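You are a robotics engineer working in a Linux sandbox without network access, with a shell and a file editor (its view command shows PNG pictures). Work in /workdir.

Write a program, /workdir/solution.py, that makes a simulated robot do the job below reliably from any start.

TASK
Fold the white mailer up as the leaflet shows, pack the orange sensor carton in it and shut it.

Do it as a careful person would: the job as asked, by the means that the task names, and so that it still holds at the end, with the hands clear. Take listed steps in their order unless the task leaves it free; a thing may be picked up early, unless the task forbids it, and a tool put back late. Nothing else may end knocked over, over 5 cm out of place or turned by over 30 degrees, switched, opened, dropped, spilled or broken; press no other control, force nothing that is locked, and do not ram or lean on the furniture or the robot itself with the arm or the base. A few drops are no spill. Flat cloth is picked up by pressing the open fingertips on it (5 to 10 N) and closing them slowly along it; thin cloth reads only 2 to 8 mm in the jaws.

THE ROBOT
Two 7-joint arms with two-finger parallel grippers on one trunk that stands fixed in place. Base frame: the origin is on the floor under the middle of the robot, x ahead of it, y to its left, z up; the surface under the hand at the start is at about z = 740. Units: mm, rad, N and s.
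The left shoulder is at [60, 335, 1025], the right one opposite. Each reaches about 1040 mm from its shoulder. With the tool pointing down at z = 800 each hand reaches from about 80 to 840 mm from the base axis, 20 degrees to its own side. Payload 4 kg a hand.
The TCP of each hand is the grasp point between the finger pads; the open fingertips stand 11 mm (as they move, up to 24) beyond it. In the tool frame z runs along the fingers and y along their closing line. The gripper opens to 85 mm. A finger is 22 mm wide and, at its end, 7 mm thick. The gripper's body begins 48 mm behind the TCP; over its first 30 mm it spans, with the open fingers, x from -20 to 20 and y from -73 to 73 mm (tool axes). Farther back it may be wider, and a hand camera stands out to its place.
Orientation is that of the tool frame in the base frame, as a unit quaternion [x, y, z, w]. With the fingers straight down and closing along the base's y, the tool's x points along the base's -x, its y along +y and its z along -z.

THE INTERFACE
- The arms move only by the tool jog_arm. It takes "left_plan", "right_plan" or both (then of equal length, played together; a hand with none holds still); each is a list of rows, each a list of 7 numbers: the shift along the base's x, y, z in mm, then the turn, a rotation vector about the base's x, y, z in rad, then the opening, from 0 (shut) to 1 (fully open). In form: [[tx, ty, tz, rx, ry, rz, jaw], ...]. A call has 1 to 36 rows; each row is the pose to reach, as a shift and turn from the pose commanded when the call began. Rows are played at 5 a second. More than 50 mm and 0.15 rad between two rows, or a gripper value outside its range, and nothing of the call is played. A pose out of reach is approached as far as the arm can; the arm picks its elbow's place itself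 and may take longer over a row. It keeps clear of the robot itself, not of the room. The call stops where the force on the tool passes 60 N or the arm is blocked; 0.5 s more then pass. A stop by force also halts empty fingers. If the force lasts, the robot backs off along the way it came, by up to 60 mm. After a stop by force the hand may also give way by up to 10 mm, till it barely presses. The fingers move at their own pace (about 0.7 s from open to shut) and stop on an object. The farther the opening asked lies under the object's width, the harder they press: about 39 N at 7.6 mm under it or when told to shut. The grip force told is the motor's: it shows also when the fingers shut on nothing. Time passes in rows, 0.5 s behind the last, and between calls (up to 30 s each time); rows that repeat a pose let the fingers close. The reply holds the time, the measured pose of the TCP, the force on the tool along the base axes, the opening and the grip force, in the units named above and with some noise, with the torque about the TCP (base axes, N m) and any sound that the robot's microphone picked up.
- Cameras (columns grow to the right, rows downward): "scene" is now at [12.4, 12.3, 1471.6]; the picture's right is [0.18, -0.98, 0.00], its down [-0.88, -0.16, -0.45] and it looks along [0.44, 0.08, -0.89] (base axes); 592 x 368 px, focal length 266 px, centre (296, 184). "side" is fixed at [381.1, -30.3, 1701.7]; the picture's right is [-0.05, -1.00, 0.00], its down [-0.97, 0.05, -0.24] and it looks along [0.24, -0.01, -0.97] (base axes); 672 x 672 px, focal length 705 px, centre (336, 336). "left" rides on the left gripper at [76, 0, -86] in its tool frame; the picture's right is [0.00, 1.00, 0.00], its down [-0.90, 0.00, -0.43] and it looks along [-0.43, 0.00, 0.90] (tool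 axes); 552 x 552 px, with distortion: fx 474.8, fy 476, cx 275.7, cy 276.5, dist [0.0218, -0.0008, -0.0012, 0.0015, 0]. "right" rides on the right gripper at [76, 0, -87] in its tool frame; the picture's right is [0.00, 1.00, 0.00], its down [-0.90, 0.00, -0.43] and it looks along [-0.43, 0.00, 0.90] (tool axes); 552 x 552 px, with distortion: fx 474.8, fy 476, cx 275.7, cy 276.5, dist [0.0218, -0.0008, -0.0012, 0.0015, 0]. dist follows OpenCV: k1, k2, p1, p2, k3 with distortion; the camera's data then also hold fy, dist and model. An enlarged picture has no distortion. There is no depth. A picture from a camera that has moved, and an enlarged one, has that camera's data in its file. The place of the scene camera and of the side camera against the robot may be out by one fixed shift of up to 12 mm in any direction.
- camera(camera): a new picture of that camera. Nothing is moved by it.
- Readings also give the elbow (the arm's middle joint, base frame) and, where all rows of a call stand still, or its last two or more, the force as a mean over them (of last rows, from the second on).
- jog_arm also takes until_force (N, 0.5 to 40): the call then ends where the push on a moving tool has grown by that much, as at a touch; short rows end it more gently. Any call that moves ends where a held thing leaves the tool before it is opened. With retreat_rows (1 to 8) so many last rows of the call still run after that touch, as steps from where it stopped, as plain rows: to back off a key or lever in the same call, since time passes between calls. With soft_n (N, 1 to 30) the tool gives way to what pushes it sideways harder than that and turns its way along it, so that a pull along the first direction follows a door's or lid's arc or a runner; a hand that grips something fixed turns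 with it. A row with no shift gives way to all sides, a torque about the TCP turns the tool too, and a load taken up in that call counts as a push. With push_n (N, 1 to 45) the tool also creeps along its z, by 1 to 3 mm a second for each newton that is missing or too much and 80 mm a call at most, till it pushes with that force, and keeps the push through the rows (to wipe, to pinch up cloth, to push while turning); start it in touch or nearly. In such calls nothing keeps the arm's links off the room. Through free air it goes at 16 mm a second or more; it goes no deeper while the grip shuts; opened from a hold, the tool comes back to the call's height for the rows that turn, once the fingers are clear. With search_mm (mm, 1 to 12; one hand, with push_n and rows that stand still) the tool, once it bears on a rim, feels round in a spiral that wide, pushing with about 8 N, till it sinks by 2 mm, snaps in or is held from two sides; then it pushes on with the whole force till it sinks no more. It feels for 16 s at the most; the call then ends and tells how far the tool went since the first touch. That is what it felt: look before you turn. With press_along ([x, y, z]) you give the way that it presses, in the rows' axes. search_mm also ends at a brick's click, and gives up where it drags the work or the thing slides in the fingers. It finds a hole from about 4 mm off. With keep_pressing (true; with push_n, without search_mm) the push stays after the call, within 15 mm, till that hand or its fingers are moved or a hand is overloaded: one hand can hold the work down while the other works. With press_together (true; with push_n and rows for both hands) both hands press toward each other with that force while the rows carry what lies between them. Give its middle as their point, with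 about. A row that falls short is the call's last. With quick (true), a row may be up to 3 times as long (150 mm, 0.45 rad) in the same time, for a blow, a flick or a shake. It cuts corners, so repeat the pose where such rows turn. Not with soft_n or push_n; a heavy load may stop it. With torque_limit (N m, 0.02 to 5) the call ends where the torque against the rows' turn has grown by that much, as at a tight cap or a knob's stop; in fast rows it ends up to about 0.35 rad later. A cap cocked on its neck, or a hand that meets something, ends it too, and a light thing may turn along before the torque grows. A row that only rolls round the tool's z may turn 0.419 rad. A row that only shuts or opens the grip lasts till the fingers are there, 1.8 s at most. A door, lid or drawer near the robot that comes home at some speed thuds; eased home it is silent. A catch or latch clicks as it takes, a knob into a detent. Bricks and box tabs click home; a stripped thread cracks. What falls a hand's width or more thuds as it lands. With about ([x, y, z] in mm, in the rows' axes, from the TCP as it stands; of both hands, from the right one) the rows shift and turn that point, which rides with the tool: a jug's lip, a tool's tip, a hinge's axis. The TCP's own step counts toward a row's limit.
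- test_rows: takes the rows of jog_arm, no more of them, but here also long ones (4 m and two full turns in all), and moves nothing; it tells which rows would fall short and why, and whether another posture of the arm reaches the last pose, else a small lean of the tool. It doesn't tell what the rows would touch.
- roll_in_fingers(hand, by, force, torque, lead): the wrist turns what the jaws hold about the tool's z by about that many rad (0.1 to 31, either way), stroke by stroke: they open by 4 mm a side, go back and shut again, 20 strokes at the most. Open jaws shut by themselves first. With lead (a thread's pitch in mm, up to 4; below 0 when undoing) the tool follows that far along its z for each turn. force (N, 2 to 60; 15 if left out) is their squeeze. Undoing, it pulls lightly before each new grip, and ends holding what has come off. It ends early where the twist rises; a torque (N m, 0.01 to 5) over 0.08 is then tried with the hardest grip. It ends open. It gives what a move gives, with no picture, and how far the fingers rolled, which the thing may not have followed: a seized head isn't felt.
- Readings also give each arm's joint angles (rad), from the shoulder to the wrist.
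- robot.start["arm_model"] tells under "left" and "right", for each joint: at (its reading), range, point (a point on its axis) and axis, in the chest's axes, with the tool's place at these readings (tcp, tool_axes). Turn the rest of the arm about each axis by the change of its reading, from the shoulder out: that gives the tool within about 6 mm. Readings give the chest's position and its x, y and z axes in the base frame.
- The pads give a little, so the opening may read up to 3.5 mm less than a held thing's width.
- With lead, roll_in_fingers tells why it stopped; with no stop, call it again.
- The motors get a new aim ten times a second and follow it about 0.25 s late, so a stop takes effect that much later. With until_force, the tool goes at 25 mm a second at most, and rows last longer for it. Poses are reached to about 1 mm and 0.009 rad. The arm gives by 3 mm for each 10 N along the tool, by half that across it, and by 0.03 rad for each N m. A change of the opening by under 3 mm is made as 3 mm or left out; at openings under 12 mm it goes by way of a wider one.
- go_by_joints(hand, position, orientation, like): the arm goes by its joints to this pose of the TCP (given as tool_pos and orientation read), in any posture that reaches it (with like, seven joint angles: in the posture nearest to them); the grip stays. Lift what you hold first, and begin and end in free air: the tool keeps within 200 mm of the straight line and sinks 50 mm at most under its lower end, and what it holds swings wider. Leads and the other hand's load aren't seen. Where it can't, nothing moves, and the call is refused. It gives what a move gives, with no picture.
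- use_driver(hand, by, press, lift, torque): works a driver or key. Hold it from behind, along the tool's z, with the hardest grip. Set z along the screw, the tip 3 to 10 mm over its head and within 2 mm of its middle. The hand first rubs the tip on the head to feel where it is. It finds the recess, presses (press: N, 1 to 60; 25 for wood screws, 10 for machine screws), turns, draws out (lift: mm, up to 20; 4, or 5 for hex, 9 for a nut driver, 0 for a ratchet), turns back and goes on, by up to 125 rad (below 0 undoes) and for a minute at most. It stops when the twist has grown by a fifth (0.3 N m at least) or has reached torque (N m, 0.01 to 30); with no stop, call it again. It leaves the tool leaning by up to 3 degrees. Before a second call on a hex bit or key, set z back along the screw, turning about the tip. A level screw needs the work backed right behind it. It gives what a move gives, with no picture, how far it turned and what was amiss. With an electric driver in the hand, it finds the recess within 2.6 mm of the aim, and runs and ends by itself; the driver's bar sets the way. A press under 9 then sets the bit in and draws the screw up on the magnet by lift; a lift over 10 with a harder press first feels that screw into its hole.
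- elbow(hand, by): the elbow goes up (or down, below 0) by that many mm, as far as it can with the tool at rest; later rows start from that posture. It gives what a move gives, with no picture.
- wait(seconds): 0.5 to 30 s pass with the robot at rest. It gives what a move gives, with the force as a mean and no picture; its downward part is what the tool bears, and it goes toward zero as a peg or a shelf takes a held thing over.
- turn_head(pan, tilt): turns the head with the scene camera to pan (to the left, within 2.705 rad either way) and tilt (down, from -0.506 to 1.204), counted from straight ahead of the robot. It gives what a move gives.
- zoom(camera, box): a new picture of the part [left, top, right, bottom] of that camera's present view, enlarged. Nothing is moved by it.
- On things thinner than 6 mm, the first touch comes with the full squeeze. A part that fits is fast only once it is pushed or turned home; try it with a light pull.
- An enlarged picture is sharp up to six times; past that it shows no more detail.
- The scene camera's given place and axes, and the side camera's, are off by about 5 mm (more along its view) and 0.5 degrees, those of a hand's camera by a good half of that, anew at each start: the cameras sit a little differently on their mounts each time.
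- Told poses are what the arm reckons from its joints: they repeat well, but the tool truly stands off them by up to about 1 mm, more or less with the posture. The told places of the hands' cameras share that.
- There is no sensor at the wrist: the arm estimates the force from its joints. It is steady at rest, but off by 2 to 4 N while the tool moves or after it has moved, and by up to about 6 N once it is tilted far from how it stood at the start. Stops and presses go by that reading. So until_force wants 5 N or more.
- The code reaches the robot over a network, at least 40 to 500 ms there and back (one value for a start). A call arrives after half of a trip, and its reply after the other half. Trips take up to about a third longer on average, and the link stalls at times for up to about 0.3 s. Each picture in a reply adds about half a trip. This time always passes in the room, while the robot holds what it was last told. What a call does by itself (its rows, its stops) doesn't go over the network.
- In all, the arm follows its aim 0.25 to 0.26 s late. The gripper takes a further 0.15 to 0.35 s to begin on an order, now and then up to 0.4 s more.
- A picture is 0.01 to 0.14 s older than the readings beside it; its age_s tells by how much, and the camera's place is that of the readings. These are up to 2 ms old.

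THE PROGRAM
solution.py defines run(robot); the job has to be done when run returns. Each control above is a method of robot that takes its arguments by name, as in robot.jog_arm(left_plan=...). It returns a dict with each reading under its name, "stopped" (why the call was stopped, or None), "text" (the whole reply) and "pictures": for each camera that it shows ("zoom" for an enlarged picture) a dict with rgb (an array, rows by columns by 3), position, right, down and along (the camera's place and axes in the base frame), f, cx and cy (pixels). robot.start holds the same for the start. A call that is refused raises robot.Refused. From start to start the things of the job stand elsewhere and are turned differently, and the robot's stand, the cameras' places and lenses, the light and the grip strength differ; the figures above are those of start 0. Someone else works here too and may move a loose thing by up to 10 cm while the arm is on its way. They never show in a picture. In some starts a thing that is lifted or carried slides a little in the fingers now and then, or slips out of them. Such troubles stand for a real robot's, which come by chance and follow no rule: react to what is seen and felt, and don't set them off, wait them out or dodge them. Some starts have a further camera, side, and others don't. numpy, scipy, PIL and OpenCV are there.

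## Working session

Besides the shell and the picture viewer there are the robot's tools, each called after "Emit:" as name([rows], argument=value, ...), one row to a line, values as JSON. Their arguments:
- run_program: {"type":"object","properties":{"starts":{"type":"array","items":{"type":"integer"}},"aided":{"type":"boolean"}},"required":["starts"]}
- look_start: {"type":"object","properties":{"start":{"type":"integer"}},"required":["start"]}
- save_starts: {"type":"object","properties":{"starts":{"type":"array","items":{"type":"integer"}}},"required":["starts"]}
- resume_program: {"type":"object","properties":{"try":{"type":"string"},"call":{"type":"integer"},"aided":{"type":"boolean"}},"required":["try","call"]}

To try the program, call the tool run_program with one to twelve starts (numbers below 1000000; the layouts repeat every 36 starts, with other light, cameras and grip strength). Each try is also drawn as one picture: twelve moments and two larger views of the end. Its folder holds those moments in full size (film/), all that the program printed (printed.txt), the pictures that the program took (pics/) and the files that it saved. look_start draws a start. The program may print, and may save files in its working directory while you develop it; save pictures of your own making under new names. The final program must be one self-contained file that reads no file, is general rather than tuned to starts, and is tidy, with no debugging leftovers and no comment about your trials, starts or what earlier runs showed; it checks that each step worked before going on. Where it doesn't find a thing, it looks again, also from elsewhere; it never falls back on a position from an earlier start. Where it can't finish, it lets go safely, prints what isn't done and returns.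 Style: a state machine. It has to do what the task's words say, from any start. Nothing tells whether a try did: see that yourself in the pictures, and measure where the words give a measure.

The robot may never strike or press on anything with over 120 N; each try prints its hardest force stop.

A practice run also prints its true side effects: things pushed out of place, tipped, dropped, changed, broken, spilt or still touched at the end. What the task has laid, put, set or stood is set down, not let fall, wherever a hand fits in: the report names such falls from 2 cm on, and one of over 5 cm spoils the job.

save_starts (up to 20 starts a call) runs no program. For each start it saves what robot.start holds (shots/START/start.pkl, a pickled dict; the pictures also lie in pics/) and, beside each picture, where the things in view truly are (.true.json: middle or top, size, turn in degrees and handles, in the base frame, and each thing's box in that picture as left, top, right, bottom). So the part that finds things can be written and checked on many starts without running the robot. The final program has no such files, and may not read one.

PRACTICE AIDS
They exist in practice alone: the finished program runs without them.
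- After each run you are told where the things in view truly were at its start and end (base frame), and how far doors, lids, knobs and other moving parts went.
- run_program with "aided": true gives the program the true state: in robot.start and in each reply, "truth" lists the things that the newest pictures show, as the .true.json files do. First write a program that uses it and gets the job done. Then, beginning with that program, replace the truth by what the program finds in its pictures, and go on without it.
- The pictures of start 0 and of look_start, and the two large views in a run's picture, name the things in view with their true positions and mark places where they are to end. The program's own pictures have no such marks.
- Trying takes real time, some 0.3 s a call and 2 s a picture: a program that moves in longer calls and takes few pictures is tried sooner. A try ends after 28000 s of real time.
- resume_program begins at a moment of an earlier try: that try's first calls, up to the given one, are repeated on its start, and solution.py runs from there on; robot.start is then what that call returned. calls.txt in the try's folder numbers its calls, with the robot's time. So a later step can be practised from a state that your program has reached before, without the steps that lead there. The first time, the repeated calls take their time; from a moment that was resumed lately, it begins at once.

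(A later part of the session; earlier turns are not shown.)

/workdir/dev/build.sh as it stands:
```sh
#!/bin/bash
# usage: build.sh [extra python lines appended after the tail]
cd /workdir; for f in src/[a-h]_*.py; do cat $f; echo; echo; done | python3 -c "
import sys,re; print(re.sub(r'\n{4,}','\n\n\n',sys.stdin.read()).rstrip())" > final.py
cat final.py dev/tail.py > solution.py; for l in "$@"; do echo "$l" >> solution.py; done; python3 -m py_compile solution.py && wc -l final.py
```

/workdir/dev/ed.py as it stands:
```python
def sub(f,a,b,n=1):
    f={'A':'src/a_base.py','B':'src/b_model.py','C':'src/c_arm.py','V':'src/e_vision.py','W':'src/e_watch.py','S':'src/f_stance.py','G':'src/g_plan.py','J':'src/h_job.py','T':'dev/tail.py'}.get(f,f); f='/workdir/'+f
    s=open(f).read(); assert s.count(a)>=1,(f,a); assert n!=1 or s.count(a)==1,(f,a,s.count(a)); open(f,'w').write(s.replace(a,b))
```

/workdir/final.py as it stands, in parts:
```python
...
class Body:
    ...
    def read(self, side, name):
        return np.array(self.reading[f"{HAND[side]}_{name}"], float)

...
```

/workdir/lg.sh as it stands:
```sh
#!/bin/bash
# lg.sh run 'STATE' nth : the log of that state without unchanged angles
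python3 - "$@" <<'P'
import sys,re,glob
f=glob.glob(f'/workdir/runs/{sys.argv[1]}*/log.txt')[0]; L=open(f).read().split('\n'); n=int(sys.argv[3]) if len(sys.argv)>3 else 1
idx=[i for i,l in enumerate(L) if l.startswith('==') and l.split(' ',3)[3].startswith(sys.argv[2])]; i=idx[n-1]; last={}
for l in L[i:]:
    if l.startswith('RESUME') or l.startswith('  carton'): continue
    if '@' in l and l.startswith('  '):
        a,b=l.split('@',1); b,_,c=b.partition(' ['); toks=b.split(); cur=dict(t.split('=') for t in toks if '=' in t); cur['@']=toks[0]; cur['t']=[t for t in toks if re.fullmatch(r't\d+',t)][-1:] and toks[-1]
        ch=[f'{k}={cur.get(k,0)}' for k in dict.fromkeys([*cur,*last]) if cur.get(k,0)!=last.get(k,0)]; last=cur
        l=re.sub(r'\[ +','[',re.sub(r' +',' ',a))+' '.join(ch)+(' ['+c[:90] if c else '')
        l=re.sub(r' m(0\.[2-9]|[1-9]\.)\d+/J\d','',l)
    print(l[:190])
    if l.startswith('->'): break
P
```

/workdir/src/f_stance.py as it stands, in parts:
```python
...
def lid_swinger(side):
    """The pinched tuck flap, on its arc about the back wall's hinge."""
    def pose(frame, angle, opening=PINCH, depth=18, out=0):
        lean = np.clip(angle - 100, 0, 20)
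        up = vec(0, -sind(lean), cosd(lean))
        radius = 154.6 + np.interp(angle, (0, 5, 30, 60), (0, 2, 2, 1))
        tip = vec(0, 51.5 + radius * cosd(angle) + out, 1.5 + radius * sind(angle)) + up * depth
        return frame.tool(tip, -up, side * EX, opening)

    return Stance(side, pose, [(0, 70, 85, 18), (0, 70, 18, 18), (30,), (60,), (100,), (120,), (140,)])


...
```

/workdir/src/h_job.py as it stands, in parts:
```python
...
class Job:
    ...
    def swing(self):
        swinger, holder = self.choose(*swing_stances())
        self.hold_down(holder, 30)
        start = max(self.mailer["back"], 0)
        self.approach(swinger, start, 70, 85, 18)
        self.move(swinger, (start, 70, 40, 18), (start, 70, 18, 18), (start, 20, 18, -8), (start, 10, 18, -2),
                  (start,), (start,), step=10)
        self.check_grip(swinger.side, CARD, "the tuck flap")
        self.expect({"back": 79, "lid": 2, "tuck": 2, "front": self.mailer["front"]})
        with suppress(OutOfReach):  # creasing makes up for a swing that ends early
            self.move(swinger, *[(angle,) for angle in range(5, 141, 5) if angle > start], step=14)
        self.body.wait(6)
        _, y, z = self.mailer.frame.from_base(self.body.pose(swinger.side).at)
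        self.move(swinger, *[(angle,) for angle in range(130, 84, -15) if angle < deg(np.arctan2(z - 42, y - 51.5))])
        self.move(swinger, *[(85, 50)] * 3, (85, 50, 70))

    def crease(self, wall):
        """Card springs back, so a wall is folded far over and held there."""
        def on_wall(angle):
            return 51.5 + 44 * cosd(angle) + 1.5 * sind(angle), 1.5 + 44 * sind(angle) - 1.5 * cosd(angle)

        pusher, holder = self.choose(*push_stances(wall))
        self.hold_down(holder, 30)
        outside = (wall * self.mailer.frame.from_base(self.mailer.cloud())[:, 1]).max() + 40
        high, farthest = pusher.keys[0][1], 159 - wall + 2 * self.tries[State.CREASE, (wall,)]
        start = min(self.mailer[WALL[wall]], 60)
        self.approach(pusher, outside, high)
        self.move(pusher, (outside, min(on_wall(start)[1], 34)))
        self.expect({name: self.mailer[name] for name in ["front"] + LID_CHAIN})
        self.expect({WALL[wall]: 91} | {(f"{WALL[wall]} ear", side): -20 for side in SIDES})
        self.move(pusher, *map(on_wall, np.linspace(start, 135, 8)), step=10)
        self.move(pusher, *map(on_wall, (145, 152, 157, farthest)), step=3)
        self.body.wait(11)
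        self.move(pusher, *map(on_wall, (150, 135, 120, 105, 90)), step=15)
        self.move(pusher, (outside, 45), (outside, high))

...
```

Emit:
resume_program(try="runs/057_start126", call=93, aided=true)

```text
start 126: the program ran to its end; ended at 298 s after 54 calls; force stops 0; side effects: none; picture: runs/064_start126/film.png
truly, at the start (base frame, mm): white mailer middle [586.0, -159.0, 741.0], turned 43.0 degrees; orange sensor carton middle [481.0, 122.0, 754.0], turned 68.0 degrees; white mailer inside top [583.0, -156.0, 743.0], turned 43.0 degrees; white mailer left front ear middle [561.0, -289.0, 741.0], turned to -0.0 degrees (shut 90.0, open 0.0); white mailer left inner wall middle [457.0, -280.0, 741.0], turned to -0.0 degrees (shut 90.0, open 0.0); white mailer left wall top middle [479.0, -259.0, 741.0], turned to -0.0 degrees (shut 90.0, open 0.0); white mailer left outer wall middle [502.0, -238.0, 741.0], turned to -0.0 degrees (shut 90.0, open 0.0); white mailer front wall middle [640.0, -216.0, 741.0], turned to 0.0 degrees (shut 90.0, open 0.0); white mailer left back ear middle [455.0, -176.0, 741.0], turned to 0.0 degrees (shut 90.0, open 0.0); white mailer tuck flap middle [429.0, 9.0, 741.0], turned to -0.0 degrees (shut 90.0, open 0.0); white mailer right lid wing middle [549.0, 22.0, 741.0], turned to 0.0 degrees (shut 90.0, open 0.0); white mailer lid middle [479.0, -45.0, 741.0], turned to -0.0 degrees (shut 90.0, open 0.0); white mailer back wall middle [532.0, -101.0, 741.0], turned to -0.0 degrees (shut 90.0, open 0.0); white mailer right back ear middle [611.0, -29.0, 741.0], turned to 0.0 degrees (shut 90.0, open 0.0); white mailer left lid wing middle [408.0, -111.0, 741.0], turned to 0.0 degrees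 (shut 90.0, open 0.0); white mailer right front ear middle [718.0, -142.0, 741.0], turned to -0.0 degrees (shut 90.0, open 0.0)
truly, at the end (base frame, mm): white mailer middle [435.0, -41.0, 742.0], turned -89.0 degrees; orange sensor carton middle [629.0, 287.0, 754.0], turned 68.0 degrees; white mailer inside top [439.0, -41.0, 743.0], turned -89.0 degrees; white mailer right lid wing middle [489.0, -137.0, 847.0], turned to 0.3 degrees (shut 90.0, open 0.0); white mailer right inner wall middle [438.0, -218.0, 742.0], turned to -0.0 degrees (shut 90.0, open 0.0); white mailer right wall top middle [438.0, -188.0, 742.0], turned to -0.0 degrees (shut 90.0, open 0.0); white mailer right front ear middle [378.0, -148.0, 768.0], turned to -21.1 degrees (shut 90.0, open 0.0); white mailer right back ear middle [495.0, -146.0, 767.0], turned to -16.6 degrees (shut 90.0, open 0.0); white mailer tuck flap middle [485.0, -40.0, 920.0], turned to 5.2 degrees (shut 90.0, open 0.0); white mailer right outer wall middle [437.0, -157.0, 742.0], turned to 0.1 degrees (shut 90.0, open 0.0); white mailer left inner wall middle [432.0, 136.0, 741.0], turned to 0.5 degrees (shut 90.0, open 0.0); white mailer left lid wing middle [485.0, 57.0, 847.0], turned to 0.5 degrees (shut 90.0, open 0.0); white mailer lid middle [487.0, -40.0, 846.0], turned to 1.2 degrees (shut 90.0, open 0.0); white mailer left wall top middle [432.0, 106.0, 742.0], turned to -0.5 degrees (shut 90.0, open 0.0); white mailer left front ear middle [374.0, 64.0, 768.0], turned to -21.1 degrees (shut 90.0, open 0.0); white mailer left back ear middle [491.0, 67.0, 768.0], turned to -16.6 degrees (shut 90.0, open 0.0)
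truly, parts that move: white mailer left front ear turns from 90 (shut) to 0 (open) degrees: -0 at the start, -44.1 to -0 on the way, -21.1 at the end; white mailer left inner wall turns from 90 (shut) to 0 (open) degrees: -0 at the start, -0 to 0.7 on the way, 0.5 at the end; white mailer left wall top turns from 90 (shut) to 0 (open) degrees: -0 at the start, -0.6 to -0 on the way, -0.5 at the end; white mailer left outer wall turns from 90 (shut) to 0 (open) degrees: -0 at the start, -0.1 to 0.3 on the way, 0 at the end; white mailer front wall turns from 90 (shut) to 0 (open) degrees: 0 at the start, 0 to 152.5 on the way, 90.5 at the end; white mailer left back ear turns from 90 (shut) to 0 (open) degrees: 0 at the start, -37 to 0.2 on the way, -16.6 at the end; white mailer tuck flap turns from 90 (shut) to 0 (open) degrees: -0 at the start, -31.5 to 89.7 on the way, 5.2 at the end; white mailer right lid wing turns from 90 (shut) to 0 (open) degrees: 0 at the start, 0 to 0.3 on the way, 0.3 at the end
t=295 FOLD_EARS 1 {} @435,-41,-89.0 fr=90 ba=89 tu=5 Lfe=-21 Lbe=-17 Rfe=-21 Rbe=-17
```

```bash
cd /workdir && ./lg.sh 064_start126 SWING; ./lg.sh 064_start126 "CREASE 1";  ./lg.sh 064_start126 "CREASE -1"; ./lg.sh 057_start126 "CREASE 1"
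```

```text
== 95 164 SWING
 96 169 L(0 3 1|74.4) R(-0 -1 -0|30.1) l[-170 0 73] fr=50 tu=49 @=431,-41,-90.0 t=t0
  glance err -0.6,0.3,-0.1 {} share 0.99 views 1 cpu 0.1
 98 171 L(-0 -1 8|74.4) R(-0 -1 -0|30.1) l[-170 0 8] 
 99 172 L(-2 1 29|76.9) R(-0 -1 -0|30.1) l[-170 0 8] 
  glance err -0.7,0.4,-0.2 {} share 0.99 views 1 cpu 0.1
 101 177 L(-3 1 31|77.2) R(-2 -2 1|70.1) r[1 224 86] 
 102 180 L(-3 1 31|77.2) R(-3 -3 3|2.8) r[0 206 21] tu=90 @=430,-41,-90.0
 103 187 L(-3 0 31|77.5) R(2 -1 2|3.1) r[-1 -73 121] ba=135 li=7 tu=-31 @=431,-41,-90.0
 104 194 L(-3 1 31|77.5) R(1 -2 3|3.1) tu=-32
 105 196 L(-3 1 31|77.2) R(-1 -2 2|2.8) r[0 65 176] ba=83 li=2 tu=4
 106 197 L(-3 1 30|77.5) R(-3 -2 0|49.9) r[0 65 228] ba=77 tu=5 li=0
== 106 197 WITHDRAW
 107 199 L(-1 0 -1|72.8) R(-2 -1 0|49.9) l[-194 0 53]  ['stopped in row 4 (left hand): the held thing left the tool; the commanded pose is now the
 108 200 L(-2 1 1|72.8) R(-2 -2 1|49.9) l[-210 1 92] 
 109 204 L(1 1 -1|29.4) R(-1 -2 0|30.1) l[-440 -13 277] r[360 -10 276] 
== 109 204 INSPECT
  mailer err -0.5,-0.3,-0.3 {} share 0.99,0.99 views 1 cpu 2.2
->  SWING @431,-41,-90.3 fr=50 ba=77 tu=5 
== 111 204 CREASE 1
 112 211 L(-1 1 1|74.1) R(-1 -2 0|30.1) l[-170 -1 73] fr=50 ba=77 tu=5 @=431,-41,-90.0 t=t0
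  glance err -0.4,-0.3,-0.3 {} share 0.99 views 1 cpu 0.1
 114 212 L(-0 1 8|74.4) R(-1 -2 1|30.1) l[-170 1 8] 
 115 214 L(-3 2 29|77.2) R(-1 -2 1|30.1) l[-170 1 7] 
  glance err -0.5,-0.4,-0.3 {} share 1.00 views 1 cpu 0.1
 117 217 L(-3 2 31|77.2) R(-2 -1 2|0.0) r[28 143 222] m0.13/J6 
 118 219 L(-3 2 31|77.5) R(-0 -3 0|0.0) r[28 143 31] 
 119 222 L(-3 2 31|77.5) R(2 -0 2|0.0) r[28 33 31] ba=133
 120 224 L(-3 2 31|77.5) R(5 -6 20|0.0) r[28 28 26] ba=143 Lbe=-11 Rbe=-11
 121 236 L(-3 2 31|77.5) R(2 -5 13|0.0) ba=150 Lbe=-37 Rbe=-37 @=430,-41,-90.0
 122 237 L(-4 2 31|77.5) R(-2 -2 1|0.0) r[28 64 43] ba=93 Lbe=-17 Rbe=-17
 123 240 L(-4 2 31|77.5) R(-1 -3 1|0.0) r[28 144 222] m0.13/J6 ba=90
== 123 240 WITHDRAW
 124 241 L(-1 1 1|72.5) R(-2 -4 0|0.0) l[-194 0 52]  ['stopped in row 4 (left hand): the held thing left the tool; the commanded pose is now the
 125 242 L(-0 1 0|72.5) R(-2 -3 0|0.0) l[-210 1 93] 
 126 246 L(1 -1 -0|30.4) R(-1 -2 -1|30.1) l[-440 -13 276] r[359 -9 276] 
== 126 246 INSPECT
  mailer err -0.4,0.4,-0.5 {} share 0.98,0.98 views 1 cpu 3.7
->  CREASE 1 @430,-41,-90.5 fr=50 ba=90 tu=5 Lbe=-17 Rbe=-17 
== 128 246 CREASE -1
 129 255 L(0 2 1|74.1) R(-1 -3 1|30.1) l[-170 0 73] fr=50 ba=90 tu=5 Lbe=-17 Rbe=-17 @=430,-41,-90.0 t=t0
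  glance err -0.4,0.4,-0.5 {} share 0.99 views 1 cpu 0.1
 131 256 L(-1 2 10|74.7) R(-2 -2 2|30.1) l[-170 1 8] ba=89
 132 258 L(-2 2 28|76.3) R(-2 -2 2|30.1) l[-170 1 8] 
  glance err -0.4,0.5,-0.5 {} share 0.99 views 1 cpu 0.1
 134 263 L(-2 2 30|77.2) R(-1 -3 0|0.0) r[57 -127 103] 
 135 264 L(-2 2 30|77.2) R(-2 -2 0|0.0) r[28 -138 87] 
 136 265 L(-2 2 30|77.2) R(-2 -2 0|0.0) r[29 -138 31] 
 137 268 L(-2 2 30|77.2) R(-5 -4 3|0.0) r[29 -32 32] fr=131 @=433,-41,-90.0
 138 271 L(-1 2 30|77.2) R(-11 -7 21|0.0) r[28 -22 24] fr=145 Lfe=-14 Rfe=-14 @=435,-41,-89.0
 139 282 L(-2 2 30|77.2) R(-4 -6 10|0.0) fr=152 Lfe=-44 Rfe=-44
 140 284 L(-2 1 30|77.2) R(0 -3 1|0.0) r[28 -63 43] fr=91 Lfe=-21 Rfe=-21
 141 286 L(-2 1 30|77.2) R(-1 -1 2|0.0) r[28 -138 87] fr=90
== 141 286 WITHDRAW
 142 288 L(0 1 1|74.1) R(-2 -2 1|0.0) l[-194 -1 52]  ['stopped in row 4 (left hand): the held thing left the tool; the commanded pose is now the
 143 288 L(-0 -1 -0|74.1) R(-2 -2 1|0.0) l[-210 1 93] 
 144 294 L(1 -0 -3|30.1) R(-2 -3 1|30.1) l[-421 -12 260] r[333 -19 261] 
 145 295 L(0 0 -3|30.1) R(0 -2 -0|30.1) l[-440 -14 276] r[360 -7 276] 
== 145 295 INSPECT
  mailer err -0.6,0.2,-0.2 {} share 0.99,0.99 views 1 cpu 3.3
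->  CREASE -1 @435,-40,-89.2 fr=90 ba=89 tu=5 Lfe=-21 Lbe=-17 Rfe=-21 Rbe=-17 
== 109 207 CREASE 1
 110 215 L(-1 2 -0|73.5) R(-2 -1 2|30.1) l[-170 0 73] fr=50 ba=78 li=9 tu=-2 @=431,-41,-90.0 t=t0
  glance err -0.3,-0.4,-0.4 {} share 0.99 views 1 cpu 0.1
 112 217 L(-0 2 8|74.1) R(-2 -1 1|30.1) l[-170 0 8] 
 113 219 L(-3 3 30|76.9) R(-2 -1 1|30.1) l[-170 0 8] 
  glance err -0.4,-0.4,-0.4 {} share 0.99 views 1 cpu 0.1
 115 221 L(-4 4 30|76.3) R(-2 -2 1|0.0) r[28 126 222] m0.18/J6 
 116 223 L(-4 4 30|76.3) R(-3 -2 2|0.0) r[28 128 31] 
 117 226 L(-3 3 29|76.3) R(-1 -3 1|0.0) r[28 33 31] ba=134 @=430,-41,-90.0
 118 228 L(-3 3 29|76.3) R(4 -4 20|0.0) r[28 28 26] ba=143 Lbe=-11 Rbe=-11
 119 240 L(-3 3 29|76.3) R(2 -3 12|0.0) ba=150 Lbe=-36 Rbe=-36
 120 242 L(-4 4 30|76.3) R(-1 -2 1|0.0) r[28 64 43] ba=91 Lbe=-16 Rbe=-16
 121 244 L(-3 4 30|76.9) R(1 -1 0|0.0) r[29 127 223] m0.19/J6 ba=90
== 121 244 WITHDRAW
 122 245 L(-0 1 -1|64.5) R(0 -2 0|0.0) l[-193 0 51]  ['stopped in row 4 (left hand): the held thing left the tool; the commanded pose is now the
 123 246 L(1 0 -1|74.1) R(0 -2 0|0.0) l[-210 -1 93] 
 124 250 L(0 0 -1|30.1) R(-1 -2 2|30.1) l[-440 -14 277] r[359 -8 276] 
== 124 250 INSPECT
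  mailer err -0.2,0.4,-0.5 {} share 0.98,0.99 views 1 cpu 5.2
->  CREASE 1 @430,-41,-90.5 fr=50 ba=90 li=8 Lbe=-17 Rbe=-17 
```

```bash
cd /workdir && python3 - <<'P'
exec(open('dev/ed.py').read())
sub('J','''for angle in range(5, 141, 5) if angle > start]''','''for angle in np.linspace(5, 143, 29) if angle > start]''')
sub('J','''[:, 1]).max() + 40''','''[:, 1]).max() + 36''')
sub('S','''(60,), (100,), (120,), (140,)])''','''(60,), (100,), (125,), (143,)])''')
sub('J','''        with suppress(OutOfReach):  # creasing makes up for a swing that ends early
''','''        with suppress(OutOfReach):  # creasing makes up for a short swing, whereas a long one bends the lid
''')
P
cat src/g_plan.py | sed -n 60,214p; grep -n "lid\|tuck" dev/fake.py dev/dry2.py | head -20
```

```text
                best = max(best, (room, worker, holder), key=lambda entry: entry[0])
        return best

    def lies_well(self, frame, points):
        """The room of a mailer with this footprint: clear of other things, and with its floor on the table."""
        table = self.table
        return min(table.from_things[table.cells(frame.to_base(points))].min(),
                   table.inside[table.cells(frame.to_base(FLOOR_CORNERS))].min() + 20)

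    @staticmethod
    def first_ample(frames, rooms):
        """The first frame at which all rooms are ample, or else the best of them."""
        best = (-np.inf, None)
        for frame in frames:
            least = np.inf
            for room in rooms:
                least = min(least, room(frame))
                if least <= best[0]:
                    break
            else:
                best = (least, frame)
                if least >= AMPLE:
                    break
        if best[0] < 0:
            raise Setback("there is no room on the table to fold the mailer")
        return best[1]

    def viewpoint(self, side, point, camera, aside, height):
        """A pose from which a hand's camera looks down on this point of the table."""
        choices = [Pose(point + camera * aside + EZ * height - EX * back, axes(-EZ, camera), FULL_OPENING)
                   for back in range(0, 300, 20)]
        return max(choices, key=lambda pose: min(self.arms[side].slack(pose), self.table.room(hand_balls(pose)), 30))

    def wall_station(self):
        """Where the front and back walls are raised: with the lid away from the robot, or as nearly so as fits."""
        places = [(x, y, turn) for x in range(370, 480, 15) for y in range(-160, 161, 20) for turn in range(-60, 61, 15)]
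        places.sort(key=lambda p: abs(p[0] - 430) + 0.4 * abs(p[1] + 20) + 3 * abs(p[2]))
        behind = np.r_[footprint({}), [(x, 280, 0) for x in (-30, 0, 30)]]
        choices = [swing_stances(), push_stances(1), push_stances(-1), lift_stances("tuck"), lift_stances("front")]
        return self.first_ample((Frame(x, y, rad(turn - 90)) for x, y, turn in places),
                                [lambda frame: self.lies_well(frame, behind)]
                                + [lambda frame, choice=choice: self.pair(frame, *choice)[0] for choice in choices])

    def side_station(self, near):
        """Where the rest is done: square in front of the robot, so that both hands can come from the sides."""
        frames = [Frame(x, y, rad(turn - 90))
                  for x in range(400, 480, 15) for y in range(-120, 101, 20) for turn in (0, -8, 8)]
        frames.sort(key=lambda frame: (abs(deg(frame.yaw) + 90) > 1,
                                       min(frame.offset(near), 40) * 3 + frame.offset(Frame(430, -20, rad(-90)))))
        points = footprint(WALLS_UP)
        stances = [stance for side in SIDES for stance in side_stances(side)]
        return self.first_ample(frames, [lambda frame: self.lies_well(frame, points)]
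                                + [lambda frame, stance=stance: self.rate(frame, stance)[0] for stance in stances])

    def slides(self, mailer, goal, carton=None):
        """For each way round that is worth trying, the frames through which to slide the mailer to the goal."""
        start, table, points = mailer.frame, self.table, footprint(mailer.bends)
        a, b = start.to_base(PIVOT), goal.to_base(PIVOT)
        shares = np.linspace(0, 1, 21)[:, None]
        short, found = wrap(goal.yaw - start.yaw), []
        for turn in [short] + [short - np.sign(short) * 2 * np.pi] * int(abs(short) > 2.2):
            best = (np.inf, None)
            for timing in ((0, 1), (0.25, 0.75), (0, 0.5), (0.5, 1)):
                yaws = start.yaw + turn * np.interp(shares[:, 0], timing, (0, 1))
                turns = np.array([rot(EZ * yaw) for yaw in yaws])
                around = np.einsum("tij,nj->tni", turns, points - PIVOT)
                for detour in table_grid((-120, -120), (121, 121), 30).reshape(-1, 3) * (1, 1, 0):
                    pivots = a + (b - a) * shares + detour * np.interp(shares, (0, 0.3, 0.7, 1), (0, 1, 1, 0))
                    swept = around + pivots[:, None]
                    room = np.minimum(table.from_things[table.cells(swept)], swept[..., 0] - 130).min(1)
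                    room = np.minimum(room, table.inside[table.cells(pivots)] - 70)
                    if carton is not None:
                        apart = np.linalg.norm(swept[:, :, None, :2] - carton_balls(carton)[::2, :2], axis=3)
                        room = np.minimum(room, apart.min((1, 2)) - 20)
                    length = np.linalg.norm(np.diff(pivots, axis=0), axis=1).sum() + 60 * abs(turn) + 20 * timing[0]
                    cost = length + (np.maximum(25 - room, 0) ** 2).sum() + np.maximum(pivots[:, 0] - 540, 0).sum() / 8
                    if cost < best[0]:
                        best = (cost, [Frame(*o[:2], yaw) for o, yaw in zip(pivots - turns @ PIVOT, yaws)])
            found.append(best)
        return [frames for cost, frames in sorted(found, key=lambda entry: entry[0])
                if cost < min(entry[0] for entry in found) + 400]

    def steering(self, mailer, flaps, goal, carton=None):
        """The flap, stance and frames with which one hand brings the mailer farthest toward the goal."""
        best = ((-1, 0), None)
        for frames in self.slides(mailer, goal, carton):
            for name in flaps:
                for stance in (pincher(name, side, camera) for side in SIDES for camera in (1, -1)):
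                    poses = [stance.pose(frames[0], *key) for key in stance.keys]
                    poses += [stance.pose(frame, 0, 20) for frame in frames[1:]]
                    rooms = np.minimum.accumulate([room for room, _ in self.trace(stance.side, poses)])
                    count = (rooms > 5).sum()
                    merit = (count, rooms[count - 1])
                    if count > len(stance.keys) and merit > best[0]:
                        best = (merit, (name, stance, frames[:count - len(stance.keys) + 1]))
        return best[1]

    def first_flap(self, mailer, goal):
        """The flap to raise first, to have something to steer the blank by."""
        def merit(name):
            steering = self.steering(mailer, [name], goal)
            room = self.pair(mailer.frame, *lift_stances(name))[0]
            return (-np.inf, 0) if steering is None else (min(room, AMPLE), len(steering[2]))

        return max(("front", "tuck"), key=merit)

    def busy_area(self, mailer, flap, wall_station, side_station):
        """For each cell of the table, how far it is from where the mailer and the hands will pass low."""
        table = self.table
        busy = np.zeros(table.inside.shape, np.uint8)
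        first = self.steering(mailer, [flap], wall_station)
        slides = [Mailer(frame) for frame in (first[2] if first else []) + [mailer.frame, wall_station]]
        slides += [Mailer(frame, WALLS_UP) for frame in self.slides(Mailer(wall_station, WALLS_UP), side_station)[0]]
        for slid in slides:
            busy[table.cells(slid.cloud())] = 1
        busy = cv2.morphologyEx(busy, cv2.MORPH_CLOSE, np.ones((9, 9), np.uint8))
        stances = [(mailer.frame, self.pair(mailer.frame, *lift_stances(flap))[1])]
        stances += [(wall_station, lifter(name, LEFT)) for name in ("front", "tuck")]
        stances += [(side_station, stance) for side in SIDES for stance in side_stances(side)]
        for frame, stance in stances:
            for ball in np.concatenate([hand_balls(stance.pose(frame, *key)) for key in stance.keys] if stance else [[]]):
                above = max(ball[2] - TABLE_Z - CARTON[2] - 4, 0)
                if above < ball[3]:
                    radius = np.sqrt(ball[3] ** 2 - above ** 2) / table.CELL
                    cv2.circle(busy, np.int32(table.cells(ball))[::-1], int(radius), 1, -1)
        return table.distance(busy > 0)

    def parked_room(self, carton, from_busy):
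        table = self.table
        rim = vec(*[(x, y, 0) for x in np.linspace(-0.5, 0.5, 5) for y in (-0.5, 0.5)]) * carton.size
        cells = table.cells(carton.frame.to_base(rim))
        return min(from_busy[cells].min(), table.from_things[cells].min(), table.inside[cells].min() + 5)

    def grasp(self, cartons, sides=SIDES):
        """The room, side and camera direction with which one hand best takes the carton through these places."""
        def room(side, camera):
            poses = [grasp_pose(carton, camera, rise, 70) for carton in cartons for rise in (0, 70)]
            return min(room for room, _ in self.trace(side, poses))

        return max(((min(room(side, camera), 2 * AMPLE), side, camera) for side in sides for camera in (1, -1)),
                   key=lambda entry: entry[0])

    def parking(self, carton, from_busy):
        """A place for the carton that is out of the way, and not farther off than need be."""
        _, side, _ = self.grasp([carton])
        spots = table_grid((220, -520), (800, 560), 12).reshape(-1, 3)
        spots = spots[np.minimum(from_busy, self.table.inside)[self.table.cells(spots)] > 20]
        places = [carton._replace(frame=Frame(x, y, carton.frame.yaw + turn))
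                  for x, y, _ in spots for turn in rad(np.arange(-90, 90, 15))]
        places = [place for place in places if self.arms[side].slack(grasp_pose(place, 1, 70)) > 12]
        places.sort(key=lambda place: 0.01 * place.frame.offset(carton.frame) - min(self.parked_room(place, from_busy), 25))
        for place in places:
            if self.grasp([place])[0] > 15 and self.grasp([carton, place], [side])[0] > 5:
                return place
        raise Setback("there is no place for the carton out of the way")
```

```bash
cd /workdir && cat dev/dry2.py; cat dev/fake.py | head -80
```

```text
exec(open('/workdir/dev/off.py').read())
import sys,functools
from scipy.spatial import cKDTree
A=vec; tip_len=tip_length
src=open('/workdir/dev/coll.py').read(); exec(src[src.index('def boxpts'):src.index('def handpts')])
def handpts(p): return {k:v[::2]@p.axes.T+p.at for k,v in hand(round(p.jaw)).items()}
DENSE=vec(*[(x,y,1.5) for x in np.arange(-207,207,3) for y in np.arange(-107,255,3)]); DENSE=DENSE[panel_at(DENSE)>=0]; DP=panel_at(DENSE); PN=list(PANELS)
class Fake:
    class Refused(Exception): pass
    def __init__(s,st):
        s.arms=mkarms(st['arm_model']); s.t=0; s.seen={}; s.free=False; s.job=None; s.last=None
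        s.S={k:[Pose(np.array(st[HAND[k]+'_tool_pos']),Rotation.from_quat(st[HAND[k]+'_orientation']).as_matrix(),85),np.array(st[HAND[k]+'_joint angles'])] for k in SIDES}
        s.start=dict(st,**s.reply())
    def reply(s):
        r=dict(clock=s.t,stopped=None,text='')
        for k,(p,q) in s.S.items():
            h=HAND[k]; r.update({h+'_tool_pos':p.at,h+'_orientation':Rotation.from_matrix(p.axes).as_quat(),h+'_gripper_width':p.jaw,h+'_ft_force':np.zeros(3),h+'_joint angles':q})
        return r
    def note(s,k,v): s.seen[k]=min(s.seen.get(k,1e9),v)
    def jog_arm(s,left_plan=None,right_plan=None,**kw):
        W={k:p for k,p in((LEFT,left_plan),(RIGHT,right_plan)) if p}; S0={k:s.S[k][0] for k in W}; m=s.job.mailer
        if m is not s.last: s.last=m; s.tree=cKDTree(m.place(DP,DENSE))
        for i in range(len(next(iter(W.values())))):
            s.t+=0.2
            for k in W:
                r=W[k][i]; p=Pose(S0[k].at+r[:3],rot(r[3:6])@S0[k].axes,r[6]*FULL_OPENING); h=HAND[k][0]
                assert np.linalg.norm(p.at-s.S[k][0].at)<50 and np.linalg.norm(rotvec(p.axes@s.S[k][0].axes.T))<0.15
                q=s.arms[k].follow(p,s.S[k][1])
                if q is None: s.note(h+'-NOIK'+'t'*s.free,0); q=s.arms[k].reach(p,s.S[k][1]); q=s.S[k][1] if q is None else q
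                g=np.minimum(q-s.arms[k].limits[:,0],s.arms[k].limits[:,1]-q)
                if g.min()<0.08: s.note(h+'-J%d'%(g.argmin()+1),g.min())
                s.S[k]=[p,q]
                if FINE:
                  for n,P in handpts(p).items():
                    if not s.free and n in('pad','backing'): continue
                    d,j=s.tree.query(P,distance_upper_bound=7); a=d.argmin()
                    if d[a]<7: s.note(f"{h}{'T'*s.free}-{n}/{PN[DP[j[a]]]}",d[a]-1.5)
                    if P[:,2].min()<TABLE_Z+4: s.note(f'{h}-{n}/table',P[:,2].min()-TABLE_Z)
                g=s.job.planner.table.room(hand_balls(p))
                if g<5: s.note(h+'-leaflet'+'t'*s.free,g); DBG and print(h,s.free,round(g),p.at,p.axes[:,2])
            g=ball_gap(*[s.arms[k].balls(s.S[k][1],s.S[k][0]) for k in SIDES])
            if g<0:
                a,b=[np.concatenate(list(handpts(s.S[k][0]).values()))[::2] for k in SIDES]; d=cKDTree(a).query(b,distance_upper_bound=30)[0].min()
                s.note('balls',g)
                if d<15: s.note('HANDS'+'t'*s.free,d)
        s.t+=0.8; return s.reply()
    def wait(s,seconds): s.t+=seconds+0.3; return s.reply()
Eyes.mailer=Eyes.glance=lambda self,m,*a:m
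Eyes.check_under_hand=lambda *a:None
_lock=Job.lock_side
def lock(self,side): self.body.clicks+=1; _lock(self,side)
Job.lock_side=lock
Eyes.carton=lambda self,m,c,s=None:c
Job.check_grip=lambda *a:None
_travel=Body.travel
def travel(self,*a,**k):
    self.robot.free=True
    try: _travel(self,*a,**k)
    finally: self.robot.free=False
Body.travel=travel
DBG=os.environ.get('DBG')
maps=pickle.load(open('/workdir/data/maps.pkl','rb')); FINE=sys.argv[1]=='fine'
for s in map(int,sys.argv[2:]):
    st=pickle.load(open(f'/workdir/shots/{s}/start.pkl','rb')); mp,cp,td=maps[s]; t=Table.__new__(Table); t.__dict__.update(td)
    r=Fake(st); j=r.job=Job(r); j.mailer=Mailer(Frame(*mp)); j.carton=Carton(Frame(*cp),CARTON); P=j.planner=Planner(j.body.arms,t)
    j.eyes.hand=LEFT; j.withdraw(); mid=j.mailer.frame.to_base(PIVOT); side=LEFT if mid[1]>0 else RIGHT
    for c in (-EY,EX,EY): j.travel(side,P.viewpoint(side,mid,c,60,205))
    j.withdraw(); print(f'--- {s}',r.seen); r.seen={}
    a=P.wall_station(); j.stations=a,P.side_station(a); j.first_flap=P.first_flap(j.mailer,a); j.from_busy=P.busy_area(j.mailer,j.first_flap,*j.stations); t0=time.time()
    while pend:=list(j.pending()):
        state,part=pend[0]; j.tries[state,part]+=1
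        if j.tries[state,part]>3: print('GIVE UP',state,part); break
        try: j.enter(state,part)
        except Setback as e: print('  SETBACK',state.name,part,e)
        if state not in(State.WITHDRAW,State.INSPECT): name=state.name+str(part)
        if state is State.INSPECT:
            if FINE or r.seen: print(f'{r.t:.0f}',name,' '.join(f'{k}:{v:.1f}' for k,v in r.seen.items()).replace("'",'').replace(', ',''),flush=True)
            r.seen={}
    print('stations',[f.place for f in j.stations]);print('end',round(r.t),'cpu',round(time.time()-t0))
import pickle,sys
class Fake:
    """kinematic stand-in: reports what the hands would come near"""
    class Refused(Exception): pass
    def __init__(s,M,ang,start=0,carton=(720,170,-90)):
        s.start=pickle.load(open(f'/workdir/shots/{start}/start.pkl','rb')); s.M=M; s.ang=dict(ang); s.carton=carton
        s.C={h:Chain(s.start['arm_model'][h]) for h in('left','right')}; s.t=0; s.seen={}; s.held=None
        s.S={h:[np.array(s.start[h+'_tool_pos']),Rot.from_quat(s.start[h+'_orientation']).as_matrix(),1.,np.array(s.start[h+'_joint angles'])] for h in s.C}
        s.start=dict(s.start,**s.reply())
    def reply(s):
        r=dict(clock=s.t,stopped=None,text='')
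        for h,(p,R,j,q) in s.S.items(): r.update({h+'_tool_pos':p,h+'_orientation':Rot.from_matrix(R).as_quat(),h+'_gripper_width':j*85.3,h+'_ft_force':np.zeros(3),h+'_grip_force':0,h+'_joint angles':q})
        r['truth']=[dict(name='white mailer',centre=s.M.o+1,yaw=deg(s.M.yaw),tilt=0),dict(name='orange sensor carton',centre=A(*s.carton[:2],754),yaw=s.carton[2])]
        return r
    def note(s,k,v): s.seen[k]=min(s.seen.get(k,1e9),v)
    def flush(s):
        o=' '.join(f'{k}:{v:.1f}' for k,v in sorted(s.seen.items(),key=lambda x:x[1])); s.seen={}; return o
    def jog_arm(s,left_plan=None,right_plan=None,**kw):
        W={h:p for h,p in(('left',left_plan),('right',right_plan)) if p}; S0={h:list(s.S[h]) for h in W}
        for i in range(len(next(iter(W.values())))):
            s.t+=0.2
            for h in W:
                r=W[h][i]; p=S0[h][0]+r[:3]; R=rv(r[3:6])@S0[h][1]; q,ok=s.C[h].ik(p,R,s.S[h][3],n=30)
                if not ok: s.note(h[0]+'-NOIK',0)
                m=s.C[h].margin(q)
                if m.min()<0.1: s.note(h[0]+'-J%d'%(m.argmin()+1),m.min())
                s.S[h]=[p,R,r[6],q]
                for d,k,n in clear(s.S[h][:3],s.M,s.ang,5): s.note(f'{h[0]}-{k}/{n}',d)
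            if np.linalg.norm(s.S['left'][0]-s.S['right'][0])<330:
                g=gap(s.S['left'][:3],s.S['right'][:3],s.M)
                if g[0]<18: s.note('HANDS-%s/%s'%g[1:],g[0])
        s.t+=0.8; return s.reply()
    def wait(s,seconds): s.t+=seconds+0.3; return s.reply()
def say(b,*a):
    o=b.r.flush()
    if o: print(f'{b.r.t:.0f}',*a,'|',o)
def snap(*a): pass
```

```bash
cd /workdir && dev/build.sh && nproc && (time python3 dev/dry2.py fine 0) 2>&1 | cut -c1-330 & 
cd /workdir && sleep 3; (python3 dev/dry2.py fine 5 2>&1 | cut -c1-330 > o1.txt) ; wait; cat o1.txt | grep -i "swing\|crease\|stations"
```

```text
1914 final.py
2
--- 0 {}
42 PARK() 
83 LIFT('front',) l-link/front:-0.9
113 STEER(0,) l-link/front:1.9 l-link/(front ear1):4.0
152 LIFT('tuck',) r-link/tuck:-0.9
190 SWING() l-link/tuck:0.8
229 CREASE(1,) r-black/tuck:-1.3 r-link/lid:-1.3 r-palm/lid:-1.3 r-cyl/tuck:-1.0 r-link/(wing1):-1.0 r-cyl/lid:-1.1
273 CREASE(-1,) l-link/front:-0.4
324 FOLD_EARS(1,) r-link/(front ear1):-1.0 r-link/(back ear1):-0.9
390 FOLD_EARS(-1,) l-link/(front ear-1):-1.0 l-black/(inner-1):5.4 l-J7:0.0 l-link/(back ear-1):-0.9
451 RAISE_SIDE(1,) r-link/(inner1):-1.3 r-black/(wing1):5.0 r-black/tuck:1.2
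512 RAISE_SIDE(-1,) l-link/(inner-1):-1.3 l-black/(wing-1):5.0 l-black/tuck:0.7
582 LOCK_SIDE(1,) r-link/(inner1):-0.7 r-black/tuck:-1.4 r-black/lid:1.1 rT-black/tuck:0.2 rT-link/tuck:4.4
651 LOCK_SIDE(-1,) l-link/(inner-1):-1.2 l-black/tuck:-1.4 l-link/(ridge-1):-0.2 l-black/lid:1.1 lT-black/tuck:0.2 lT-link/tuck:3.3
692 PACK() l-link/tuck:-1.4 l-link/lid:-1.4
746 BEND_FLAPS() l-link/(wing-1):0.1 r-link/(wing1):0.1 r-link/tuck:2.6
810 SHUT() 
stations [array([430.  , -40.  ,  -1.57]), array([430.  , -40.  ,  -1.57])]
end 814 cpu 11

real	0m12.654s
user	0m12.414s
sys	0m0.124s
196 SWING() r-link/tuck:0.8
234 CREASE(1,) r-black/tuck:-1.3 r-link/lid:-1.3 r-palm/lid:-1.3 r-cyl/tuck:-1.0 r-link/(wing1):-1.0 r-cyl/lid:-1.1
276 CREASE(-1,) r-link/front:-0.4
stations [array([385.  , -20.  ,  -2.09]), array([430.  , -20.  ,  -1.57])]
```

```bash
cd /workdir && (python3 dev/dry2.py coarse $(seq 0 17) > o1.txt 2>&1 &  python3 dev/dry2.py coarse $(seq 18 35) > o2.txt 2>&1; wait); cat o1.txt o2.txt | grep -v "^end\|^--- .* {}" | sed 's/array//g; s/  */ /g' | grep -v "FOLD_EARS(-1,) l-J7" | cut -c1-150 | awk '/^stations/{s[$0]++; next} {print} END{for(k in s) print s[k], k}'
```

```text
337 FOLD_EARS(1,) r-J7:0.1
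650 LOCK_SIDE(-1,) balls:-26.8
157 LIFT('tuck',) balls:-15.2 HANDS:3.1
364 FOLD_EARS(1,) r-J7:0.0
616 LOCK_SIDE(1,) balls:-55.5
744 PACK() l-J7:0.1
39 PARK() l-leaflet:2.0
339 FOLD_EARS(1,) r-J7:0.1
651 LOCK_SIDE(-1,) balls:-26.9
GIVE UP State.PARK ()
87 LIFT('front',) r-J6:0.0
674 LOCK_SIDE(-1,) balls:-8.6
341 FOLD_EARS(1,) r-J7:0.1
653 LOCK_SIDE(-1,) balls:-26.7
45 PARK() l-leaflett:1.2
446 FOLD_EARS(-1,) l-leaflet:2.8
730 LOCK_SIDE(-1,) balls:-72.9
778 PACK() l-leaflett:-8.4
396 FOLD_EARS(-1,) l-J4:0.1
360 FOLD_EARS(1,) r-J7:0.0
44 PARK() l-leaflett:3.8
349 FOLD_EARS(1,) r-J7:0.1
662 LOCK_SIDE(-1,) balls:-26.7
363 FOLD_EARS(1,) r-J7:0.0
675 LOCK_SIDE(-1,) balls:-11.1
343 FOLD_EARS(1,) r-J7:0.1
656 LOCK_SIDE(-1,) balls:-26.7
605 LOCK_SIDE(1,) balls:-54.6
340 FOLD_EARS(1,) r-J7:0.1
652 LOCK_SIDE(-1,) balls:-26.8
162 LIFT('tuck',) balls:-15.2 HANDS:3.1
344 FOLD_EARS(1,) r-J7:0.1
657 LOCK_SIDE(-1,) balls:-26.8
1 stations [([430. , 0. , -1.83]), ([430. , 0. , -1.57])]
1 stations [([445. , 140. , -1.57]), ([475. , 20. , -1.43])]
1 stations [([445. , 140. , -1.57]), ([430. , 80. , -1.57])]
1 stations [([400. , -20. , -1.57]), ([415. , -20. , -1.57])]
1 stations [([430. , 20. , -1.31]), ([430. , -20. , -1.57])]
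1 stations [([370. , -20. , -1.57]), ([430. , -20. , -1.57])]
1 stations [([385. , -20. , -2.09]), ([430. , -20. , -1.57])]
1 stations [([430. , -60. , -1.57]), ([430. , -60. , -1.57])]
2 stations [([415. , -20. , -1.57]), ([415. , -20. , -1.57])]
1 stations [([430. , 0. , -1.05]), ([430. , -20. , -1.57])]
1 stations [([385. , -40. , -1.57]), ([415. , -40. , -1.57])]
1 stations [([370. , -20. , -1.05]), ([430. , -20. , -1.57])]
1 stations [([415. , 20. , -1.57]), ([415. , 60. , -1.43])]
3 stations [([430. , -20. , -1.31]), ([430. , -20. , -1.57])]
1 stations [([430. , -60. , -2.09]), ([460. , -40. , -1.57])]
10 stations [([430. , -40. , -1.57]), ([430. , -40. , -1.57])]
1 stations [([430. , -40. , -1.83]), ([430. , -20. , -1.57])]
7 stations [([415. , 20. , -1.57]), ([415. , 20. , -1.57])]
```

```bash
cd /workdir && cat o1.txt o2.txt | grep -B8 -A3 "GIVE UP\|leaflett:-8" | cut -c1-200; cat o1.txt o2.txt | grep -c "^---"
```

```text
339 FOLD_EARS(1,) r-J7:0.1
651 LOCK_SIDE(-1,) balls:-26.9
stations [array([415.  ,  20.  ,  -1.57]), array([415.  ,  20.  ,  -1.57])]
end 807 cpu 8
--- 7 {}
stations [array([430.  , -60.  ,  -2.09]), array([460.  , -40.  ,  -1.57])]
end 815 cpu 8
--- 8 {}
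GIVE UP State.PARK ()
stations [array([445.  , 140.  ,  -1.57]), array([430.  ,  80.  ,  -1.57])]
end 82 cpu 4
--- 9 {}
--
stations [array([370.  , -20.  ,  -1.57]), array([430.  , -20.  ,  -1.57])]
end 829 cpu 11
--- 18 {}
stations [array([430.  , -40.  ,  -1.57]), array([430.  , -40.  ,  -1.57])]
end 789 cpu 8
--- 19 {}
446 FOLD_EARS(-1,) l-leaflet:2.8
730 LOCK_SIDE(-1,) balls:-72.9
778 PACK() l-leaflett:-8.4
stations [array([415.  ,  20.  ,  -1.57]), array([415.  ,  60.  ,  -1.43])]
end 921 cpu 10
--- 20 {}
36
```

```bash
cd /workdir && sed -n 1,60p src/g_plan.py; grep -h "stations \|== .* PARK" data/log_055_80.txt data/log_056_116.txt | cut -c1-200; cat runs/060_start152/printed.txt; ls data/r060 | head -30
```

```text
# ---------------------------------------------------------------- planning

AMPLE = 20.0  # mm of room that are enough
PIVOT = vec(0, 55, 0)  # the point about which the blank sweeps the least of the table
FOOTPRINT = RIM_PLACE[RIM_CUT][::3]
WALLS_UP = {"front": 90, "back": 90}
FLOOR_CORNERS = vec(*[(x, y, 0) for x in (-88, 88) for y in (-52, 52)])


def carton_balls(carton):
    middles = [(x, 0, carton.size[2] - 22) for x in (-36, -18, 0, 18, 36)]
    return np.c_[carton.frame.to_base(middles), np.full(5, 26)]


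def footprint(bends):
    """The rim points that lie low while the mailer is bent like this, in its frame."""
    points = Mailer(Frame(0, 0, 0), bends).place(RIM_PANEL, RIM_PLACE)[::3] - EZ * TABLE_Z
    return points[points[:, 2] < 70]


class Planner:
    """Chooses places on the table, and stances, that the arms can serve."""

    def __init__(self, arms, table):
        self.arms, self.table = arms, table
        self.posture = {s: arms[s].follow(rest_pose(s), vec(0, 0.3, 0, 1.7, 0, 1.2, 0)) for s in SIDES}

    def trace(self, side, poses):
        """For each pose in turn, the room that the arm has, and its balls; ends where the arm can't follow."""
        arm, joints, solve = self.arms[side], self.posture[side], self.arms[side].reach
        for pose in poses:
            joints, solve = solve(pose, joints), arm.follow
            if joints is None:
                yield -np.inf, hand_balls(pose)
                return
            balls = arm.balls(joints, pose)
            yield min(arm.slack(pose) + 8, 140 * arm.margin(joints), self.table.room(balls) + 10), balls

    def rate(self, frame, stance):
        """The least room that the stance has, and all the balls that it fills."""
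        rooms, balls = zip(*self.trace(stance.side, [stance.pose(frame, *key) for key in stance.keys]))
        return min(rooms), balls

    def pair(self, frame, workers, holders):
        """The room, worker and holder of the first pair that has ample room, or else of the best one."""
        rated, best = {}, (-np.inf, None, None)
        for worker in workers:
            work_room, work_balls = self.rate(frame, worker)
            for number, holder in enumerate(holders):
                if holder.side == worker.side or work_room <= best[0]:
                    continue
                if number not in rated:
                    rated[number] = self.rate(frame, holder)
                hold_room, hold_balls = rated[number]
                support = self.table.inside[self.table.cells(fingertips(holder.pose(frame, 0)))].min()
                gap = min(ball_gap(balls, hold_balls[-1]) for balls in work_balls)
                room = min(work_room, hold_room, 2 * support - 10, gap + 12)
                if room >= AMPLE:
                    return room, worker, holder
                best = max(best, (room, worker, holder), key=lambda entry: entry[0])
stations [array([430. ,  80. ,  -1.8]), array([430. ,  80. ,  -1.6])] front [  3.    1.8 -12.8  -1.7  -2.9   0.6]
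== 21 26 PARK
== 24 48 PARK
== 27 62 PARK
== 30 75 PARK
== 33 87 PARK
stations [array([430. ,  80. ,  -1.8]), array([430. ,  80. ,  -1.6])] front [ 6.9  0.7 -6.7  1.3  7.2 -2.4]
== 24 50 PARK
Setback while trying to see how the mailer stands: the mailer is not to be made out
Setback while trying to see how the mailer stands: the mailer is not to be made out
The carton is packed and the mailer is shut.
060_start144
060_start149
060_start152
```

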